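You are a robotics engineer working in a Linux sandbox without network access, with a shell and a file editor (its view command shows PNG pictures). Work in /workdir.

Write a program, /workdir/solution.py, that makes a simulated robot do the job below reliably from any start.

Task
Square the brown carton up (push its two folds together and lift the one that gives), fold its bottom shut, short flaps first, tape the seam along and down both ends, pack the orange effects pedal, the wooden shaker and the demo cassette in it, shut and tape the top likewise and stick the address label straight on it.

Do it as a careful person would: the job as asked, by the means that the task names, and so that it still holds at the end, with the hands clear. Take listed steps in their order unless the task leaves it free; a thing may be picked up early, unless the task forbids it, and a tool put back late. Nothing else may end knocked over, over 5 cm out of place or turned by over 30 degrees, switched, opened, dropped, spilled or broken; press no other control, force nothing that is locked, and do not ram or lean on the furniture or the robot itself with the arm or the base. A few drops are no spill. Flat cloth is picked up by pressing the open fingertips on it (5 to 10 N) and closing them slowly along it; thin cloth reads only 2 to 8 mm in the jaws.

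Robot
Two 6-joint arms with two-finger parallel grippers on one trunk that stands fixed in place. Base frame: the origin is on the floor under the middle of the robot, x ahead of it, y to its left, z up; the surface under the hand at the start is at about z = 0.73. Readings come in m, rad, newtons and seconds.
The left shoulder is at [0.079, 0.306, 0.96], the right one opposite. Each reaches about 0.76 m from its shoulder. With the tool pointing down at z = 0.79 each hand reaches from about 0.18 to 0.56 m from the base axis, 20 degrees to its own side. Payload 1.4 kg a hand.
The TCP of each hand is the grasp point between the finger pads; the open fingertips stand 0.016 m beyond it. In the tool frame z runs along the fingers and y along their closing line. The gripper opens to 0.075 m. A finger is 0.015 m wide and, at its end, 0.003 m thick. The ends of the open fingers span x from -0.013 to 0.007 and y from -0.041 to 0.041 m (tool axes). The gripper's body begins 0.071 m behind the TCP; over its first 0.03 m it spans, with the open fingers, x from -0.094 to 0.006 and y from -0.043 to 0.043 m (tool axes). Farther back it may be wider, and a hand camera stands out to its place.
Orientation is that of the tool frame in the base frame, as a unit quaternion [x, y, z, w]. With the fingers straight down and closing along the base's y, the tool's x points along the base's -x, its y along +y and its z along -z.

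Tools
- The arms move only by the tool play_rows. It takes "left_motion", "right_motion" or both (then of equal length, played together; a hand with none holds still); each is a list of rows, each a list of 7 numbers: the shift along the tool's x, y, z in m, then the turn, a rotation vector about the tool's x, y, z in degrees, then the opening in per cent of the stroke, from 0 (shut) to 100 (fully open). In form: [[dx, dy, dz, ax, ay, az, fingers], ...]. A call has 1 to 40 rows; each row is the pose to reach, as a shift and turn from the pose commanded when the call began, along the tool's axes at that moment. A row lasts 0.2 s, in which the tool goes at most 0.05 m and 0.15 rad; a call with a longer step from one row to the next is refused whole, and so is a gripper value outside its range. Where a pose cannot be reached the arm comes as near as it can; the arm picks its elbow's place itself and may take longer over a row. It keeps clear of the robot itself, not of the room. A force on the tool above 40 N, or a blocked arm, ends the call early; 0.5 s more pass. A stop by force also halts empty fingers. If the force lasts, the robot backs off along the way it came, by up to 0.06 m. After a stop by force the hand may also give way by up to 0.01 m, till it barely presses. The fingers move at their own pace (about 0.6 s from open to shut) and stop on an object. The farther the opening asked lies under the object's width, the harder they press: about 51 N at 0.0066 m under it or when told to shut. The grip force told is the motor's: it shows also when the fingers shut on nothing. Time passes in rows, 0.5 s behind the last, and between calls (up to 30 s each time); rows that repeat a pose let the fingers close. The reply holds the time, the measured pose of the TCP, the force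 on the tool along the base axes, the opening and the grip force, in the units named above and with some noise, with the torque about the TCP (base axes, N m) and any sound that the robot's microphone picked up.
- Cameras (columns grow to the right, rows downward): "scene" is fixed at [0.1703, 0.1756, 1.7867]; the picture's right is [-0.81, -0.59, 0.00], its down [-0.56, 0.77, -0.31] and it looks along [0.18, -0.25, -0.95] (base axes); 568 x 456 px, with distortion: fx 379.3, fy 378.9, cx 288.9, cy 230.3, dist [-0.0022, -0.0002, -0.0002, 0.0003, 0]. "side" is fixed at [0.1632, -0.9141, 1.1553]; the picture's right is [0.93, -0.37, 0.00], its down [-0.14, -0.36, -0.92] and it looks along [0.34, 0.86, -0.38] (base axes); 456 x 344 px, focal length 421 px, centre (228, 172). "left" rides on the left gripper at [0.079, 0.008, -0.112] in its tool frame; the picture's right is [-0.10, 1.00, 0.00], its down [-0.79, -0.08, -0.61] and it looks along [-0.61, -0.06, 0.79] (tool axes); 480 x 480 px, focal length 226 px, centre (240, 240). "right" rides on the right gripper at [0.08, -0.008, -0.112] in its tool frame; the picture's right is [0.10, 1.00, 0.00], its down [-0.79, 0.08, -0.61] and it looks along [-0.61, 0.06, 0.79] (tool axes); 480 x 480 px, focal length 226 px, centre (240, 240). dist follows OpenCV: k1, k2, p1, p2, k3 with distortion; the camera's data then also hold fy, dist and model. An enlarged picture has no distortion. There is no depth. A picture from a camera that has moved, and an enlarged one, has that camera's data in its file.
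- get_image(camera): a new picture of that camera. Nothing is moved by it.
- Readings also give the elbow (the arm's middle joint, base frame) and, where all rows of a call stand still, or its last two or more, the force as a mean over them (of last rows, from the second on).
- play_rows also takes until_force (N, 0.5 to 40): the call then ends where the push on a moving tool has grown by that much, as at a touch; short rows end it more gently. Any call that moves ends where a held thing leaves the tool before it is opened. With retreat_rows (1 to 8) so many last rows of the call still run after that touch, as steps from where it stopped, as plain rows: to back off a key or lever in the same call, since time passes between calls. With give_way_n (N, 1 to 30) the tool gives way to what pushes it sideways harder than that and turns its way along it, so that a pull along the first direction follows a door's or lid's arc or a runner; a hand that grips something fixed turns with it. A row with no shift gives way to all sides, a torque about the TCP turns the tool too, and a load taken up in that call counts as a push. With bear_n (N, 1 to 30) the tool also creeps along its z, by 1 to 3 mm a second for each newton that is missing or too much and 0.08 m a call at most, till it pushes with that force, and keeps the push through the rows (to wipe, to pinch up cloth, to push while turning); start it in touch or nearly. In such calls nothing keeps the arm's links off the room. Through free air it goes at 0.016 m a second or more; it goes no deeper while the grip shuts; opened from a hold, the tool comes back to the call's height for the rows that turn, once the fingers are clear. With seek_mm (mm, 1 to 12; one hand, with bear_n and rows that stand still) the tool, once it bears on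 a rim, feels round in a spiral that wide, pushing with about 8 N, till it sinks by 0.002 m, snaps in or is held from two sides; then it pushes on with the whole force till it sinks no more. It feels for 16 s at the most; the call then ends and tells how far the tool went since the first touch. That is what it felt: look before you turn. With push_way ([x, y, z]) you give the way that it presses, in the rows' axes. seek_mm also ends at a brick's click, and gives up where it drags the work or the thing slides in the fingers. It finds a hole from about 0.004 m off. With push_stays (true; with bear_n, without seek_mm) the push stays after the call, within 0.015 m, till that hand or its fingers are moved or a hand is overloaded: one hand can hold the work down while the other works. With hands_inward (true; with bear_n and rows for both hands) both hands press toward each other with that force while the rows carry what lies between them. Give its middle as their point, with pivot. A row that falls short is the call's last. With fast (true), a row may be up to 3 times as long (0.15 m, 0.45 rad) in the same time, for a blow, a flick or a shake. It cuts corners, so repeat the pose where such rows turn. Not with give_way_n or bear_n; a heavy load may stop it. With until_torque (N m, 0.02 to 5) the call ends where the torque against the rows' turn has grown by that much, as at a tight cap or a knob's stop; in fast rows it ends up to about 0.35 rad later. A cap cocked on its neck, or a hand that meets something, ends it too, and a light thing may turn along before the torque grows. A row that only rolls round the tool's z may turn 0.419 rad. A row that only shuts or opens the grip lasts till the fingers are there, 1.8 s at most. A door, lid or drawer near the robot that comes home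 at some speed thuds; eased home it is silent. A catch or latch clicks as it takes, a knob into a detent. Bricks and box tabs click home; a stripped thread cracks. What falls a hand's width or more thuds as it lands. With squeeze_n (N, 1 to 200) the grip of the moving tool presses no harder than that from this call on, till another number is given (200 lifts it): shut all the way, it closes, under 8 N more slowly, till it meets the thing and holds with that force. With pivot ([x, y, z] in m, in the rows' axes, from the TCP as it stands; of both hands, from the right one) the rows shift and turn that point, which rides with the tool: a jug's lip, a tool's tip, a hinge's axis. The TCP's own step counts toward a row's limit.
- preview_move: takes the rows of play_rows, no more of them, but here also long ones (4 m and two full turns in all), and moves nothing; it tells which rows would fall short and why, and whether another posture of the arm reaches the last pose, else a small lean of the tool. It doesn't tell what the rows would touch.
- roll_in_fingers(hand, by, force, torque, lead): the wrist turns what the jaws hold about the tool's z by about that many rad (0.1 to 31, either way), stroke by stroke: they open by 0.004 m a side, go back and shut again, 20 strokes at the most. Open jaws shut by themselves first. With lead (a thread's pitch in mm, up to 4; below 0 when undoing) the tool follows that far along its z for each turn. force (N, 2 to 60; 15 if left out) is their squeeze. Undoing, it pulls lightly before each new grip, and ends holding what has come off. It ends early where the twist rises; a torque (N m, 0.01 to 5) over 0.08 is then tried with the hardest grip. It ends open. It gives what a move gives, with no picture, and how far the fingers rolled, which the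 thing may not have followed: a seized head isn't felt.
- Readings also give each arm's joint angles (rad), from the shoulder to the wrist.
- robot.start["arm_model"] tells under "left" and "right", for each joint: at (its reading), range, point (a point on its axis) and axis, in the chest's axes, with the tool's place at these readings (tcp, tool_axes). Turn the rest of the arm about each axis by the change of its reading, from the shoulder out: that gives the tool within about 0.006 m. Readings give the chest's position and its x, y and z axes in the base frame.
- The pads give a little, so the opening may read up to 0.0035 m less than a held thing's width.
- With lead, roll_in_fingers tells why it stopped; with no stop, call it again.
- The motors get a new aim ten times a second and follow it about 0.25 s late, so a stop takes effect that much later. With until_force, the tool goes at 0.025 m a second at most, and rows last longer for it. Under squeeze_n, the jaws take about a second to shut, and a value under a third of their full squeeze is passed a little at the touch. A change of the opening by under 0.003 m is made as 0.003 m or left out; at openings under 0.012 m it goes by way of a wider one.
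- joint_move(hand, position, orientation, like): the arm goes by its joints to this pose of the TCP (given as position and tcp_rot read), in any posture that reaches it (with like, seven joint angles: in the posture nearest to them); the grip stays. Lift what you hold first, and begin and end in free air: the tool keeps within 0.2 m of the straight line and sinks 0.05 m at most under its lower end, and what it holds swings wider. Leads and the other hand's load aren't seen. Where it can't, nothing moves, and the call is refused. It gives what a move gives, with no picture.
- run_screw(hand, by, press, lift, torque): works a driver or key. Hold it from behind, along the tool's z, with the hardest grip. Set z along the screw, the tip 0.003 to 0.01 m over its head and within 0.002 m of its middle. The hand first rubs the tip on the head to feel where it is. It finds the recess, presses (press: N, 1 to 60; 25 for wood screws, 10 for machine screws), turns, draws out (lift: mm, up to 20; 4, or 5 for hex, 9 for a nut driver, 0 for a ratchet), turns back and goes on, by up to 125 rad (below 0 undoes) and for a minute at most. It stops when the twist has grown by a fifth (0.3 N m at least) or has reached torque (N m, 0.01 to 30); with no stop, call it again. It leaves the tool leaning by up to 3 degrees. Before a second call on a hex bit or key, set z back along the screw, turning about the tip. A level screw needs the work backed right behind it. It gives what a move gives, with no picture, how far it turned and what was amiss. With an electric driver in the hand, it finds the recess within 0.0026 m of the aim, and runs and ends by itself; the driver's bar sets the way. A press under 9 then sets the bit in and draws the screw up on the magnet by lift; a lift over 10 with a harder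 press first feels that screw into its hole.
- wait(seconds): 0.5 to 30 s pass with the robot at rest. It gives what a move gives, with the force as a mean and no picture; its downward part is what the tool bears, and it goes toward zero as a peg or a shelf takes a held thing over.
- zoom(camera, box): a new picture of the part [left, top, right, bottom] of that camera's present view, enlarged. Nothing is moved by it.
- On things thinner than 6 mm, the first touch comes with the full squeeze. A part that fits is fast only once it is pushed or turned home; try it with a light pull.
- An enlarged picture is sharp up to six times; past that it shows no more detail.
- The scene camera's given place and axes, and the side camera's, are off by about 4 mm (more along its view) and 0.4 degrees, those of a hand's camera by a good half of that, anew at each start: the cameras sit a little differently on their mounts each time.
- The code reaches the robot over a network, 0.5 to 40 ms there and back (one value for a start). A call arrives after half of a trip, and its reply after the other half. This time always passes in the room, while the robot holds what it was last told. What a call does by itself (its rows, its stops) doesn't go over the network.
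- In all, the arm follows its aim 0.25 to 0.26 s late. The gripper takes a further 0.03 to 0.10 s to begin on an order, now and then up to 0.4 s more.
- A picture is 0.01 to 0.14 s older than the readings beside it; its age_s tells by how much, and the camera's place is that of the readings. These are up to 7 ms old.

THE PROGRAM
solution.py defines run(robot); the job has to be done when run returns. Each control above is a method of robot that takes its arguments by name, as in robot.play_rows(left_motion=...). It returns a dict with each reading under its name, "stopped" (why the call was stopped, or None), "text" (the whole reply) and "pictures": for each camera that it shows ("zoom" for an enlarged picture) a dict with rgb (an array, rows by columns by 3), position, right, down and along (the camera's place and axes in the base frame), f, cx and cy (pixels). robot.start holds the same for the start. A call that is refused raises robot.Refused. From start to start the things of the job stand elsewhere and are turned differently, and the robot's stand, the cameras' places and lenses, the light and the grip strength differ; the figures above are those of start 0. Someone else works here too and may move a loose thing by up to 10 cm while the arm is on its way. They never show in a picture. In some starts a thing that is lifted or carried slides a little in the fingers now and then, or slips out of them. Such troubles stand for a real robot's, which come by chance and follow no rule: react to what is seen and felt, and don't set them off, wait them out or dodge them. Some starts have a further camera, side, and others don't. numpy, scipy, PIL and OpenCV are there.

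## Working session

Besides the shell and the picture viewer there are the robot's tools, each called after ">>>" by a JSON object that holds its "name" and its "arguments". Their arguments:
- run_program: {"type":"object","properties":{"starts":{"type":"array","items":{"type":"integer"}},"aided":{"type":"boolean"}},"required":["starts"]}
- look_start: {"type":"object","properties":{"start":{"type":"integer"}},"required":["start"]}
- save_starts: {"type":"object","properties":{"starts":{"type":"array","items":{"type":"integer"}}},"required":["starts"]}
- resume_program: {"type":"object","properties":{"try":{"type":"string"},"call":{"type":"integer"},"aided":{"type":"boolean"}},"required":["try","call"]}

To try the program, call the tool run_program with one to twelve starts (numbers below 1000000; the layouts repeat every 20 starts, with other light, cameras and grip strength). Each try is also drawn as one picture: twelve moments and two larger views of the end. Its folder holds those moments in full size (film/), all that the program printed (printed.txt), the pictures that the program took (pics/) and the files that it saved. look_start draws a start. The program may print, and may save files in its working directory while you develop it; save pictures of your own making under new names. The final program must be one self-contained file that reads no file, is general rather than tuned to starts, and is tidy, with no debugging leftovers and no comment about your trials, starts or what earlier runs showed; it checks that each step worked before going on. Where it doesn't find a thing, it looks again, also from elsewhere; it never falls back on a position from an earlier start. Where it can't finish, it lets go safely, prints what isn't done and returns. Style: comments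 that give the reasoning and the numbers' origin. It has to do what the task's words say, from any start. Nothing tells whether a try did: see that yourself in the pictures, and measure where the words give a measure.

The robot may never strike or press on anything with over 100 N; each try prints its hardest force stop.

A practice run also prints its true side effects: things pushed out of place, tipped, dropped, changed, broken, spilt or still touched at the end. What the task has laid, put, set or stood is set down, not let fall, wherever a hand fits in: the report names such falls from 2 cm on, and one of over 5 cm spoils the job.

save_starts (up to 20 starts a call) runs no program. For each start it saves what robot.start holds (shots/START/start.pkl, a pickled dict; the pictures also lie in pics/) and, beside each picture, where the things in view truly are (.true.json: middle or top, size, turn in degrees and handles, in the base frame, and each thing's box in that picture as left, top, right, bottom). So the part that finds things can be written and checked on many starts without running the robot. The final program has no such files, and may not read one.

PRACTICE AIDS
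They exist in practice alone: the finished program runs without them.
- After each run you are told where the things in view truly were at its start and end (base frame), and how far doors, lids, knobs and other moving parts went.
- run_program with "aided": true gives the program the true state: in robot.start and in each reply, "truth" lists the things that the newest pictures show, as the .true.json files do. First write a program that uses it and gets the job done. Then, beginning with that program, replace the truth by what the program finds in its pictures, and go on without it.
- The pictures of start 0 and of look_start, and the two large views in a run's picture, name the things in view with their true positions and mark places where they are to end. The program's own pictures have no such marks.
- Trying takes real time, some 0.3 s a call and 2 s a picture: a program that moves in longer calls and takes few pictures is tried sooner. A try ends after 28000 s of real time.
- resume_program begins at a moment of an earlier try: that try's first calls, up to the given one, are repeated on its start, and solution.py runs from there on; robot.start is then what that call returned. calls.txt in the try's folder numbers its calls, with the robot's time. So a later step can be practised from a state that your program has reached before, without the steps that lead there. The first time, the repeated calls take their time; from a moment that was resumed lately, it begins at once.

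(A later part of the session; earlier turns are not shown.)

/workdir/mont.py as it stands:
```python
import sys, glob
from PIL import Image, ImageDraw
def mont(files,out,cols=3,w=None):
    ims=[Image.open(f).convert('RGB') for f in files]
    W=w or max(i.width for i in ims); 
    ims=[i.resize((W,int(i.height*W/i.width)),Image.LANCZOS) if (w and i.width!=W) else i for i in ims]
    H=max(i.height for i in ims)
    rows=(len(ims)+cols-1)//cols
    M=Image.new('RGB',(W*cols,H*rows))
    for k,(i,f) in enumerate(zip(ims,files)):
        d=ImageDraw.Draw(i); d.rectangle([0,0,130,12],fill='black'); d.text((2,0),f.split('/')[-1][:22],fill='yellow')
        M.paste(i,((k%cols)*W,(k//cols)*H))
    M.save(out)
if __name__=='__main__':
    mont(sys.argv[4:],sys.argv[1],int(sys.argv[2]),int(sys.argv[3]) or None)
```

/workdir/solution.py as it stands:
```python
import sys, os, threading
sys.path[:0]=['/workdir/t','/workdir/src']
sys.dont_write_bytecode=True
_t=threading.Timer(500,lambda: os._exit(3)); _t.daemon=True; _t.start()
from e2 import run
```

```bash
cd /workdir; wc -l src/*.py t/*.py; cat go.sh lg.sh pk.sh
```

```text
   211 src/a_base.py
   146 src/b_body.py
   254 src/c_space.py
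   107 src/d_sight.py
    14 src/e_sizes.py
   164 src/f_look.py
   244 src/g_things.py
   136 src/h_survey.py
   243 src/j_handle.py
   187 src/k_open.py
   128 src/l_fold.py
   146 src/m_tape.py
    84 src/n_turn.py
    16 t/a1.py
    16 t/a2.py
    14 t/a3.py
    85 t/dbg.py
     8 t/e1.py
    24 t/e2.py
    27 t/off.py
    15 t/offp.py
    12 t/p1.py
    24 t/p2.py
     5 t/p3.py
     5 t/r1.py
    23 t/r2.py
    17 t/r3.py
     2 t/r4.py
    11 t/s1.py
    30 t/s2.py
    12 t/s3.py
    15 t/s4.py
     8 t/v1.py
     5 t/v2.py
  2438 total
#!/bin/bash
# go.sh module [seconds] : make solution.py a stub that runs t/<module>.run, with a watchdog
cat > /workdir/solution.py <<EOT
import sys, os, threading
sys.path[:0]=['/workdir/t','/workdir/src']
sys.dont_write_bytecode=True
_t=threading.Timer(${2:-1500},lambda: os._exit(3)); _t.daemon=True; _t.start()
from $1 import run
EOT
#!/bin/bash
# lg.sh [pattern to drop]: logs of the newest run (all its starts)
n=$(ls -d /workdir/runs/*/ | sort | tail -1 | xargs basename | cut -c1-3)
for d in /workdir/runs/${n}_*; do echo "== $d"; grep -v "${1:- push \| roll \|^places\|^resume}" $d/log.txt | cut -c1-${2:-170}; done
#!/bin/bash
# pk.sh run cols width tag... : montage of the peek pictures whose log line matches
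d=/workdir/runs/$1; cols=$2; w=$3; shift 3
python3 - "$d" "$cols" "$w" "$@" <<'P'
import sys,re,os,glob,subprocess
d,cols,w=sys.argv[1:4]; out=[]
for l in open(d+'/peeks.txt'):
    n,tag=l.strip().split(' ',1)
    if any(re.search(t,tag) for t in sys.argv[4:]): out.append(f'{d}/pk{n}.png')
subprocess.run(['python3','/workdir/mont.py','/workdir/v/a.png',cols,w]+out)
P
```

```bash
cd /workdir; cat src/a_base.py src/b_body.py src/c_space.py
```

```text
import copy
import itertools
import re

import cv2
import numpy as np
from scipy import ndimage, optimize
from scipy.spatial import KDTree
from scipy.spatial.transform import Rotation

UP = np.array([0.0, 0.0, 1.0])
DEG = np.pi / 180
HANDS = ("left", "right")
BENCH = 0.73  # the bench's top. The arms are calibrated against it, so it is exact in the frame used here.


class Failed(Exception):
    """A step did not work and could not be put right."""


class Slipped(Failed):
    """What a hand held has left it."""


def vec(*values):
    return np.array(values, float)


def xyz(x, y, z):
    """Points from coordinates, each a number or an array."""
    return np.stack(np.broadcast_arrays(x, y, z), -1).astype(float)


def dot(a, b):
    return np.sum(a * b, axis=-1)


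def unit(v):
    v = np.asarray(v, float)
    return v / np.linalg.norm(v, axis=-1, keepdims=True)


def turn(axis, degrees):
    """Rotation matrices about an axis; `degrees` may be an array."""
    return Rotation.from_rotvec(unit(axis) * np.asarray(degrees, float)[..., None] * DEG).as_matrix()


def rotvec(matrix):
    return Rotation.from_matrix(matrix).as_rotvec()


def sin(degrees):
    return np.sin(np.asarray(degrees) * DEG)


def cos(degrees):
    return np.cos(np.asarray(degrees) * DEG)


def heading(degrees):
    return np.stack([cos(degrees), sin(degrees), 0 * cos(degrees)], -1)


def bearing(v):
    return np.arctan2(v[..., 1], v[..., 0]) / DEG


def wrap(degrees, period=360.0):
    return (degrees + period / 2) % period - period / 2


class Pose:
    """A rigid frame, or a stack of them: origin p and axes R (as columns)."""

    def __init__(self, p=(0, 0, 0), R=None):
        p, R = np.array(p, float), np.eye(3) if R is None else np.array(R, float)
        self.p, self.R = p + 0 * R[..., 0], R + 0 * p[..., None]

    @staticmethod
    def stack(poses):
        return Pose([pose.p for pose in poses], [pose.R for pose in poses])

    def __getitem__(self, index):
        return Pose(self.p[index], self.R[index])

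    def __mul__(self, other):
        return Pose(self.p + (self.R @ other.p[..., None])[..., 0], self.R @ other.R)

    def __call__(self, *point):
        """Points given in this frame, in the parent frame."""
        points = np.asarray(point[0] if len(point) == 1 else point, float)
        origin = self.p[..., None, :] if self.p.ndim > 1 and points.ndim > 1 else self.p
        return points @ self.R.swapaxes(-1, -2) + origin

    def inv(self):
        back = self.R.swapaxes(-1, -2)
        return Pose(-(back @ self.p[..., None])[..., 0], back)

    def moved(self, shift):
        return Pose(self.p + shift, self.R)

    def turned(self, axis, degrees, about=None):
        about = self.p if about is None else about
        R = turn(axis, degrees)
        return Pose(about + R @ (self.p - about), R @ self.R)

    def toward(self, other, share):
        part = Rotation.from_rotvec(share * rotvec(other.R @ self.R.T)).as_matrix()
        return Pose(self.p + share * (other.p - self.p), part @ self.R)

    def gap(self, other):
        """Distance (m) and angle (rad) to another pose."""
        return np.linalg.norm(other.p - self.p), np.linalg.norm(rotvec(other.R @ self.R.T))


def flat_pose(x, y, degrees):
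    return Pose(xyz(x, y, BENCH), turn(UP, degrees))


def slight(error, about):
    """The motion by a shift and a rotation vector (six numbers) about a point."""
    return Pose(about + error[:3], Rotation.from_rotvec(error[3:]).as_matrix()) * Pose(-about)


def aim(along, camera_side):
    """Tool axes with the fingers along `along` and the camera (tool x) toward `camera_side`."""
    z = unit(along)
    x = unit(camera_side - z * dot(camera_side, z)[..., None])
    return np.stack([x, np.cross(z, x), z + 0 * x], -1)


def grid(*axes):
    """Every combination of these values, as one array for each."""
    return [values.ravel() for values in np.meshgrid(*map(np.atleast_1d, axes), indexing="ij")]


class Kinematics:
    """One arm's geometry, read from robot.start["arm_model"], for its six real joints.

    The arm is a yaw joint, three pitch joints in one plane, a wrist yaw and a roll,
    so a pose can be solved in closed form. All methods but `pushing` take stacks too.
    """

    REAL = [0, 1, 3, 4, 5, 6]
    STIFFNESS = vec(80, 80, 80, 10, 10, 10)  # N m/rad: reported joint torque over joint lag

    def __init__(self, model, chest):
        self.zero = np.array(model["at"])[self.REAL]
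        self.low, self.high = np.array(model["range"])[self.REAL].T
        self.points = chest(np.array(model["point"])[self.REAL])
        self.axes = unit(np.array(model["axis"])[self.REAL] @ chest.R.T)
        self.tool = chest * Pose(model["tcp"], Rotation.from_matrix(np.array(model["tool_axes"]).T).as_matrix())
        base, shoulder, elbow, pitch, yaw, roll = self.points
        self.base = vec(base[0], base[1], shoulder[2])
        self.mirror = np.sign(self.axes[0, 2])
        self.offset = np.linalg.norm(shoulder - self.base)
        self.upper, self.fore = np.linalg.norm(elbow - shoulder), np.linalg.norm(pitch - elbow)
        outward = np.cross(self.axes[1], UP)
        self.crank = np.arctan2((pitch - elbow) @ outward, (pitch - elbow)[2]) - self.zero[1] - self.zero[2]
        wrist = roll + self.axes[5] * ((yaw - roll) @ self.axes[5])
        self.link = np.linalg.norm(wrist - pitch)
        self.wrist = self.tool.inv()(wrist)
        self.offsets, self.mount = np.zeros(6), Pose()

    def corrected(self, error):
        """This arm with its joints' zeros off by error[:6] and its base moved by error[6:]."""
        arm = copy.copy(self)
        arm.offsets, arm.mount = error[:6], slight(error[6:], self.base)
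        return arm

    def chain(self, q):
        """The tool's pose, and a point on and the direction of each joint's axis."""
        angles = (np.asarray(q) + self.offsets - self.zero) / DEG
        none = 0 * angles[..., :1]
        frame = Pose(self.mount.p + none, self.mount.R + none[..., None])
        points, axes = [], []
        for i, (point, axis) in enumerate(zip(self.points, self.axes)):
            points.append(frame(point))
            axes.append(frame.R @ axis)
            R = frame.R @ turn(axis, angles[..., i])
            frame = Pose(points[-1] - R @ point, R)
        return frame * self.tool, np.stack(points, -2), np.stack(axes, -2)

    def solve(self, goal):
        """Joint angles for a pose, and how far the nearest joint is from its stop (rad; below 0: out of reach)."""
        goal = self.mount.inv() * goal
        w = goal(self.wrist) - self.base
        radius = np.hypot(w[..., 0], w[..., 1])
        out, side = heading(bearing(w)), heading(bearing(w) + 90)
        x, z = goal.R[..., 0], goal.R[..., 2]
        pitch = np.arctan2(dot(z, out), z[..., 2]) % (2 * np.pi)
        r, h = radius - self.offset - self.link * np.sin(pitch), w[..., 2] - self.link * np.cos(pitch)
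        reach = np.hypot(r, h)
        cosine = (reach ** 2 - self.upper ** 2 - self.fore ** 2) / (2 * self.upper * self.fore)
        bend = np.arccos(np.clip(cosine, -1, 1))
        shoulder = np.arctan2(r, h) - np.arctan2(self.fore * np.sin(bend), self.upper + self.fore * np.cos(bend))
        elbow = bend - self.crank
        normal = out * np.cos(pitch)[..., None] - UP * np.sin(pitch)[..., None]
        q = np.stack([self.mirror * bearing(w) * DEG, shoulder, elbow, pitch - shoulder - elbow,
                      np.arccos(np.clip(self.mirror * dot(z, side), -1, 1)),
                      self.mirror * np.arctan2(dot(np.cross(normal, x), z), dot(normal, x))], -1) - self.offsets
        # A stretched elbow counts as a stop too: 0.3 rad of bend is 6 mm short of full reach.
        stretch = np.where(cosine < 1, bend - 0.3, -0.3 - 5 * (reach - self.upper - self.fore))
        return q, np.minimum(np.minimum(q - self.low, self.high - q).min(-1), stretch)

    def pushing(self, pose, *loads):
        """The command that leaves the soft joints at `pose` while they exert each (force, point) of `loads`."""
        q = self.solve(pose)[0]
        reached, points, axes = self.chain(q)
        torque = sum(np.cross(axes, at - points) @ force for force, at in loads)
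        return self.chain(q + torque / self.STIFFNESS)[0] * reached.inv() * pose
from a_base import *

# Each hand's camera in its tool frame, from the robot's description.
CAMERA = {hand: Pose((0.0795, 0.008 * side, -0.112), aim(vec(-0.61, -0.06 * side, 0.79), vec(-0.1 * side, 1, 0)))
          for hand, side in zip(HANDS, (1, -1))}


class View:
    """A picture with its camera: maps between pixels and the base frame."""

    def __init__(self, data, correction=Pose()):
        self.rgb = np.ascontiguousarray(data["rgb"])
        self.size = vec(*self.rgb.shape[1::-1])
        self.given = Pose(data["position"], aim(data["along"], np.array(data["right"], float)))
        self.pose = correction * self.given
        self.f = vec(data["f"], data.get("fy", data["f"]))
        self.c = vec(data["cx"], data["cy"])
        self.dist = np.array(data.get("dist", np.zeros(5)), float)

    def pixel(self, points):
        d = (points - self.pose.p) @ self.pose.R
        xy = d[..., :2] / np.maximum(d[..., 2:], 1e-3)
        if self.dist.any():
            k1, k2, p1, p2, k3 = self.dist
            x, y = xy[..., 0], xy[..., 1]
            r2 = np.minimum(x * x + y * y, 1.5)
            radial = 1 + r2 * (k1 + r2 * (k2 + r2 * k3))
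            xy = np.stack([x * radial + 2 * p1 * x * y + p2 * (r2 + 2 * x * x),
                           y * radial + p1 * (r2 + 2 * y * y) + 2 * p2 * x * y], -1)
        return xy * self.f + self.c - 0.5

    def ray(self, pixels):
        xy = (np.asarray(pixels, float) + 0.5 - self.c) / self.f
        if self.dist.any():
            xy = cv2.undistortPoints(xy.reshape(-1, 1, 2), np.eye(3), self.dist).reshape(xy.shape)
        return np.concatenate([xy, np.ones_like(xy[..., :1])], -1) @ self.pose.R.T

    def hit(self, pixels, z):
        """Where the pixels' rays meet the level z."""
        d = self.ray(pixels)
        return self.pose.p + d * ((z - self.pose.p[2]) / d[..., 2:])


class Body:
    """The robot's controls in absolute, corrected poses. Keeps track of the commanded pose of each hand.

    `read` is each arm as its motors tell it, `arm` as it truly is; they are alike until the calibration.
    """

    def __init__(self, robot):
        self.robot = robot
        self.state = dict(robot.start)
        chest = Pose(self.state["chest position"], np.array(self.state["chest axes"]).T)
        self.read = {h: Kinematics(robot.start["arm_model"][h], chest) for h in HANDS}
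        self.arm = dict(self.read)
        self.mounts = {camera: Pose() for camera in HANDS + ("scene",)}  # how each camera is off
        self.cmd = {h: self.pose(h) for h in HANDS}
        self.grip = {h: 0.075 for h in HANDS}

    def call(self, name, **arguments):
        reply = getattr(self.robot, name)(**arguments)
        self.state.update(reply)
        return reply

    def joints(self, hand):
        return np.array(self.state[hand + "_joint angles"])[Kinematics.REAL]

    def correction(self, hand, q, mount=Pose()):
        """The motion from where the tool (or what is mounted on it) is read at these angles to where it is."""
        return self.arm[hand].chain(q)[0] * mount * self.read[hand].chain(q)[0].inv()

    def pose(self, hand):
        told = Pose(self.state[hand + "_position"], Rotation.from_quat(self.state[hand + "_tcp_rot"]).as_matrix())
        return self.correction(hand, self.joints(hand)) * told

    def force(self, hand):
        return np.array(self.state[hand + "_force"])

    def width(self, hand):
        return self.state[hand + "_grip_width"]

    def view(self, camera, data):
        mount = self.mounts[camera]
        return View(data, self.correction(camera, self.joints(camera), mount) if camera in HANDS else mount)

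    def wait(self, seconds=0.5):
        self.call("wait", seconds=seconds)

    def move(self, paths, speed=0.15, spin=35.0, hold=0, **options):
        """Lead the hands through their lists of poses (m/s, degrees/s); both keep in step.

        A number in a list is a new opening in m. Returns why the move was stopped, or None.
        """
        paths = {h: list(p) if isinstance(p, (list, tuple)) else [p] for h, p in paths.items()}
        now = {h: (self.cmd[h], self.grip[h]) for h in paths}
        rows = []
        for k in range(max(len(p) for p in paths.values())):
            goal, count = dict(now), 1
            for h, path in paths.items():
                if k < len(path) and isinstance(path[k], Pose):
                    goal[h] = (path[k], now[h][1])
                    far, angle = now[h][0].gap(path[k])
                    # A row lasts 0.2 s and may go 0.05 m and 0.15 rad, of which the correction may take a little.
                    count = max(count, int(np.ceil(max(far / min(0.2 * speed, 0.045),
                                                       angle / min(0.2 * spin * DEG, 0.135)) - 1e-6)))
                elif k < len(path):
                    goal[h] = (now[h][0], float(np.clip(path[k], 0, 0.075)))
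            rows += [{h: (now[h][0].toward(goal[h][0], i / count), goal[h][1]) for h in paths}
                     for i in range(1, count + 1)]
            now = goal
        rows += [now] * hold
        for first in range(0, len(rows), 40):
            stopped = self.play(rows[first:first + 40], options)
            if stopped:
                return stopped
        return None

    def glide(self, paths, **options):
        """A move that nothing should stop."""
        stopped = self.move(paths, **options)
        if stopped:
            raise (Slipped if "held thing" in stopped else Failed)(f"a move was stopped: {stopped}")

    def play(self, rows, options):
        motions = {}
        for h in rows[0]:
            poses = Pose.stack([self.cmd[h]] + [row[h][0] for row in rows])
            told = self.correction(h, self.arm[h].solve(poses)[0]).inv() * poses
            steps = told[0].inv() * told[1:]
            openings = [row[h][1] / 0.00075 for row in rows]
            motions[h + "_motion"] = np.column_stack([steps.p, rotvec(steps.R) / DEG, np.clip(openings, 0, 100)]).tolist()
        reply = self.call("play_rows", **motions, **options)
        stopped = reply["stopped"]
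        found = re.search(r"row (\d+)", stopped or "")
        k = min(int(found.group(1)), len(rows)) - 1 if found else len(rows) - 1
        for h in rows[0]:
            start, (end, self.grip[h]) = rows[k - 1][h][0] if k else self.cmd[h], rows[k][h]
            if stopped and "now the measured one" in reply["text"]:
                end = self.pose(h)
            elif stopped:
                # The command is left on the stopped row's line, as far along as the tool got.
                line = end.p - start.p
                share = (self.pose(h).p - start.p) @ line / max(line @ line, 1e-8)
                end = start.toward(end, float(np.clip(share, -3, 1)))
            self.cmd[h] = end
        return stopped
from b_body import *

TIP = 0.016  # the fingertips stand this far beyond the TCP
CUBE = np.array(list(itertools.product((-1.0, 1.0), repeat=3)))


def tipped(point, R):
    """The TCP pose that puts the fingertips' end at `point`."""
    return Pose(point - TIP * R[..., 2], R)


def by_tip(point, along, camera_side):
    return tipped(point, aim(along, camera_side))


def hand_balls(opening):
    """The gripper as balls (x, y, z, radius) in the tool frame, for an opening in m. The fingertips come first."""
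    balls = []
    # A finger is a wedge: flat on the camera's side, widening toward -x, thickening outward.
    for back, width, thick in ((0.003, 0.010, 0.003), (0.012, 0.020, 0.005), (0.024, 0.031, 0.007),
                               (0.038, 0.043, 0.013), (0.052, 0.056, 0.020), (0.066, 0.078, 0.026),
                               (0.082, 0.102, 0.030)):
        r = thick / 2
        balls += [(x, side * (opening / 2 + r), TIP - back, r) for side in (-1, 1)
                  for x in np.linspace(0.007 - r, 0.007 - width + r, 2 if back < 0.02 else 4)]
    balls += [(x, y, -0.088, 0.014) for x in (-0.007, -0.032, -0.057, -0.082) for y in (-0.03, 0.03)]
    balls += [(x, 0, -0.088, 0.014) for x in (-0.007, -0.044, -0.082)]
    balls += [(-0.08, 0, -0.11, 0.016)] + [(-0.044, 0, z, 0.031) for z in (-0.115, -0.14, -0.166)]
    balls += [(x, 0, -0.127, 0.010) for x in (0.0, 0.02, 0.04, 0.06)] + [(0.085, 0, -0.126, 0.022)]
    return np.array(balls)


# The robot keeps its hands off its own body by a coarser shape. These balls were fitted to what preview_move refuses.
GUARD = np.array([(-0.027, 0, -0.038, 0.087), (-0.037, 0, -0.065, 0.096), (0.088, 0, -0.122, 0.041)])


def sized(points, radii):
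    return np.concatenate([points, np.broadcast_to(np.asarray(radii, float)[..., None], points.shape[:-1] + (1,))], -1)


def placed(balls, pose):
    return sized(pose(balls[:, :3]), balls[:, 3])


def arm_balls(arm, q, carried):
    """Balls in the base frame: first those `carried` in the tool frame, then the arm's links."""
    pose, points, _ = arm.chain(q)
    shoulder, elbow, pitch, yaw = (points[..., i, :] for i in (1, 2, 3, 4))
    wrist = pose(arm.wrist)
    motor = unit(yaw - wrist)  # the wrist yaw motor sits beside the hand, on its axis
    links = [(elbow + (pitch - elbow) * s, 0.045 - 0.008 * s) for s in np.linspace(0, 1, 7)]
    links += [(shoulder + (elbow - shoulder) * s, 0.04) for s in (0.5, 0.75)]
    links += [(wrist + motor * 0.055, 0.036), ((wrist + pitch) / 2 + motor * 0.045, 0.034)]
    links = sized(np.stack([p for p, _ in links], -2), [r for _, r in links])
    return np.concatenate([placed(carried, pose), links], -2)


class Block:
    """A box that stands for a thing the arms must keep off."""

    def __init__(self, name, frame, size):
        self.name, self.frame, self.half = name, frame, np.array(size, float) / 2

    def distance(self, points):
        d = np.abs((points - self.frame.p) @ self.frame.R) - self.half
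        outside = np.maximum(d, 0)
        return np.sqrt(dot(outside, outside)) + np.minimum(d.max(-1), 0)

    def corners(self):
        return self.frame(CUBE * self.half)

    def within(self, parent, name=None):
        """This block, given in the frame `parent`, in the frame that `parent` is given in."""
        return Block(name or self.name, parent * self.frame, 2 * self.half)

    def balls(self, radius):
        """The box's shell as balls of this radius, in the parent frame."""
        inner = np.maximum(self.half - 0.8 * radius, 0)
        axes = [np.linspace(-h, h, int(np.ceil(h / radius * 1.2)) + 1) for h in inner]
        points = xyz(*grid(*axes))
        return sized(self.frame(points[(np.abs(points) >= inner - 1e-9).any(-1)]), radius)


def span(xs, ys, zs, name=""):
    """The block between these limits."""
    limits = np.array([xs, ys, zs], float)
    return Block(name, Pose(limits.mean(1)), np.ptp(limits, axis=1))


class Cloud:
    """Balls as an obstacle: the other arm and what it holds."""

    def __init__(self, name, balls):
        radii = np.ceil(balls[:, 3] / 0.004 - 0.25) * 0.004  # a few sizes, each with its search tree
        self.name, self.trees = name, [(KDTree(balls[radii == radius, :3]), radius) for radius in np.unique(radii)]

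    def distance(self, points):
        return np.min([tree.query(points)[0] - radius for tree, radius in self.trees], 0)


def gaps(balls, obstacles):
    """Each ball's gap to the nearest obstacle, up to 0.1 m."""
    least = np.full(balls.shape[:-1], 0.1)
    flat = balls.reshape(-1, 4)
    low, high = flat[:, :3].min(0), flat[:, :3].max(0)
    for thing in obstacles:
        if thing.distance((low + high) / 2) < np.linalg.norm(high - low) / 2 + 0.1:
            least = np.minimum(least, thing.distance(balls[..., :3]) - balls[..., 3])
    return least


def clearance(balls, obstacles):
    return gaps(balls, obstacles).min(-1)


def orientations(most=70, step=10, rolls=24):
    """A grid of tool axes that lean up to `most` degrees from straight down."""
    leans = [turn(heading(azimuth), lean) for lean in np.arange(0, most + 1, step)
             for azimuth in np.linspace(0, 360, max(1, round(360 * sin(lean) / step)), endpoint=False)]
    upright = aim(-UP, heading(np.arange(rolls) * 360 / rolls))
    return (np.array(leans)[:, None] @ upright).reshape(-1, 3, 3)


def smoothest(options, weight=0.25):
    """One of the (poses, scores) for each station, such that the worst score is high and the turns are small."""
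    cost, back = None, []
    for k, (poses, scores) in enumerate(options):
        own = np.exp(-4 * scores)
        if k:
            before = options[k - 1][0].R.reshape(-1, 9)
            angle = np.arccos(np.clip((poses.R.reshape(-1, 9) @ before.T - 1) / 2, -1, 1))
            total = cost + weight * angle ** 2 * (1 + (angle / 0.6) ** 4)
            back.append(total.argmin(1))
            own = own + total.min(1)
        cost = own
    chosen = [int(cost.argmin())]
    for table in reversed(back):
        chosen.insert(0, int(table[chosen[0]]))
    return [o[0][i] for o, i in zip(options, chosen)], min(o[1][i] for o, i in zip(options, chosen))


def find_way(start, goal, free, low, high, rng):
    """A list of joint angles from start to goal with `free` straight moves between them (two growing trees)."""
    if free(start, goal):
        return [start, goal]
    trees = [([start], [None]), ([goal], [None])]
    for k in range(600):
        (nodes, parents), (others, _) = trees[k % 2], trees[1 - k % 2]
        middle = start + (goal - start) * rng.random()
        target = np.clip(middle + rng.normal(size=6) * vec(0.6, 0.6, 0.6, 0.6, 0.5, 0.6) * (0.5 + k / 200), low, high)
        near = int(np.linalg.norm(np.array(nodes) - target, axis=1).argmin())
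        step = target - nodes[near]
        new = nodes[near] + step * min(1, 0.6 / np.linalg.norm(step))
        if not free(nodes[near], new):
            continue
        nodes.append(new)
        parents.append(near)
        meet = int(np.linalg.norm(np.array(others) - new, axis=1).argmin())
        if free(new, others[meet]):
            halves = []
            for (points, links), i in zip(trees, (len(nodes) - 1, meet)[::1 - 2 * (k % 2)]):
                halves.append([])
                while i is not None:
                    halves[-1].append(points[i])
                    i = links[i]
            way = halves[0][::-1] + halves[1]
            short = [way[0]]
            while len(way) > 1:
                way = way[next(i for i in range(len(way) - 1, 0, -1) if i == 1 or free(way[0], way[i])):]
                short.append(way[0])
            return short
    return None


class Mover(Body):
    """A body that knows what stands around it and plans its moves."""

    def __init__(self, robot):
        super().__init__(robot)
        self.load = {h: np.zeros((0, 4)) for h in HANDS}  # what each hand holds, as balls in the tool frame
        self.rng = np.random.default_rng(0)
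        x, z = self.arm["left"].base[[0, 2]]
        # The plate that carries the arms, the mast between them and the arms' pedestals.
        self.trunk = [Block("plate", Pose((x - 0.045, 0, z - 0.07)), (0.23, 0.76, 0.03)),
                      Block("mast", Pose((x - 0.09, 0, z + 0.4)), (0.12, 0.12, 0.9))]
        self.trunk += [Block("pedestal", Pose(self.arm[h].base - 0.02 * UP), (0.08, 0.08, 0.12)) for h in HANDS]
        self.core = [span((-0.2, x + 0.078), (-0.4, 0.4), (0, z - 0.117))]  # what GUARD has to stay off
        self.core += [Block("pedestal", Pose(self.arm[h].base - 0.02 * UP), (0.055, 0.055, 0.09)) for h in HANDS]

    def carried(self, hand, opening=None):
        opening = self.grip[hand] if opening is None else opening
        return np.vstack([hand_balls(opening), self.load[hand]])

    def other(self, hand, pose=None):
        """The other arm as an obstacle, where it is or at `pose`."""
        h = HANDS[hand == "left"]
        q = self.joints(h) if pose is None else self.arm[h].solve(pose)[0]
        return Cloud(h + " arm", arm_balls(self.arm[h], q, self.carried(h))[20:])

    def ease(self, hand, poses, far, near=(), opening=None):
        """How well poses suit the arm: 1 with 0.35 rad to every joint's stop and 3 cm of room, 0 at the limit.

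        What the fingers work on is `near`: to that, the gap need only grow with the distance from their tips.
        """
        q, margin = self.arm[hand].solve(poses)
        balls = arm_balls(self.arm[hand], q, self.carried(hand, opening))
        room = np.minimum(clearance(balls, list(far) + self.trunk), clearance(placed(GUARD, poses), self.core)) / 0.03
        back = np.linalg.norm(balls[..., 8:, :3] - poses(0, 0, TIP)[..., None, :], axis=-1)
        close = (gaps(balls[..., 8:, :], near) / np.minimum(0.3 * back, 0.025)).min(-1)
        return np.minimum(np.minimum(room, close), margin / 0.35)

    def options(self, hand, poses, far, near=(), opening=None, liking=0.0):
        """The reachable ones of these poses and their scores, for `smoothest`."""
        reach = self.arm[hand].solve(poses)[1]
        keep = reach >= min(0.05, np.sort(reach)[-min(8, len(reach))])
        return poses[keep], np.minimum(self.ease(hand, poses[keep], far, near, opening), 1.2) + (liking + 0 * reach)[keep]

    def travel(self, hand, goal, obstacles, speed=0.24):
        """Take a hand to a pose through free air, 3 cm clear of everything where its ends allow that."""
        arm, carried = self.arm[hand], self.carried(hand, max(self.width(hand), self.grip[hand]))
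        obstacles = list(obstacles) + self.trunk + [self.other(hand)]
        (start, _), (end, margin) = arm.solve(self.cmd[hand]), arm.solve(goal)
        if margin < -0.02:
            raise Failed(f"the {hand} arm does not reach its goal")

        def room(q):
            return np.minimum(clearance(arm_balls(arm, q, carried), obstacles),
                              clearance(placed(GUARD, arm.chain(q)[0]), self.core) + 0.015)

        ends = np.array([start, end])
        tight = room(ends)

        def between(a, b, step):
            return np.linspace(a, b, int(np.abs(b - a).max() / step) + 2)

        for wanted in (0.03, 0.015):
            def free(a, b):
                q = between(a, b, 0.05)
                away = np.abs(q[:, None] - ends).max(-1)
                need = np.minimum((tight - 0.003 + 0.06 * away).min(-1), wanted)
                return (room(q) >= need).all()

            way = find_way(start, end, free, arm.low + 0.05, arm.high - 0.05, self.rng)
            if way:
                break
        else:
            raise Failed(f"no free way for the {hand} arm")
        fine = arm.chain(np.vstack([between(a, b, 0.01)[1:] for a, b in zip(way, way[1:])]))[0]
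        poses = [self.cmd[hand]]
        for k in range(1, len(fine.p)):
            far, angle = poses[-1].gap(fine[k])
            if far > 0.2 * speed or angle > 0.14:
                poses.append(fine[k - 1])
        self.glide({hand: poses[1:] + [goal]}, speed=0.25, spin=42)
```

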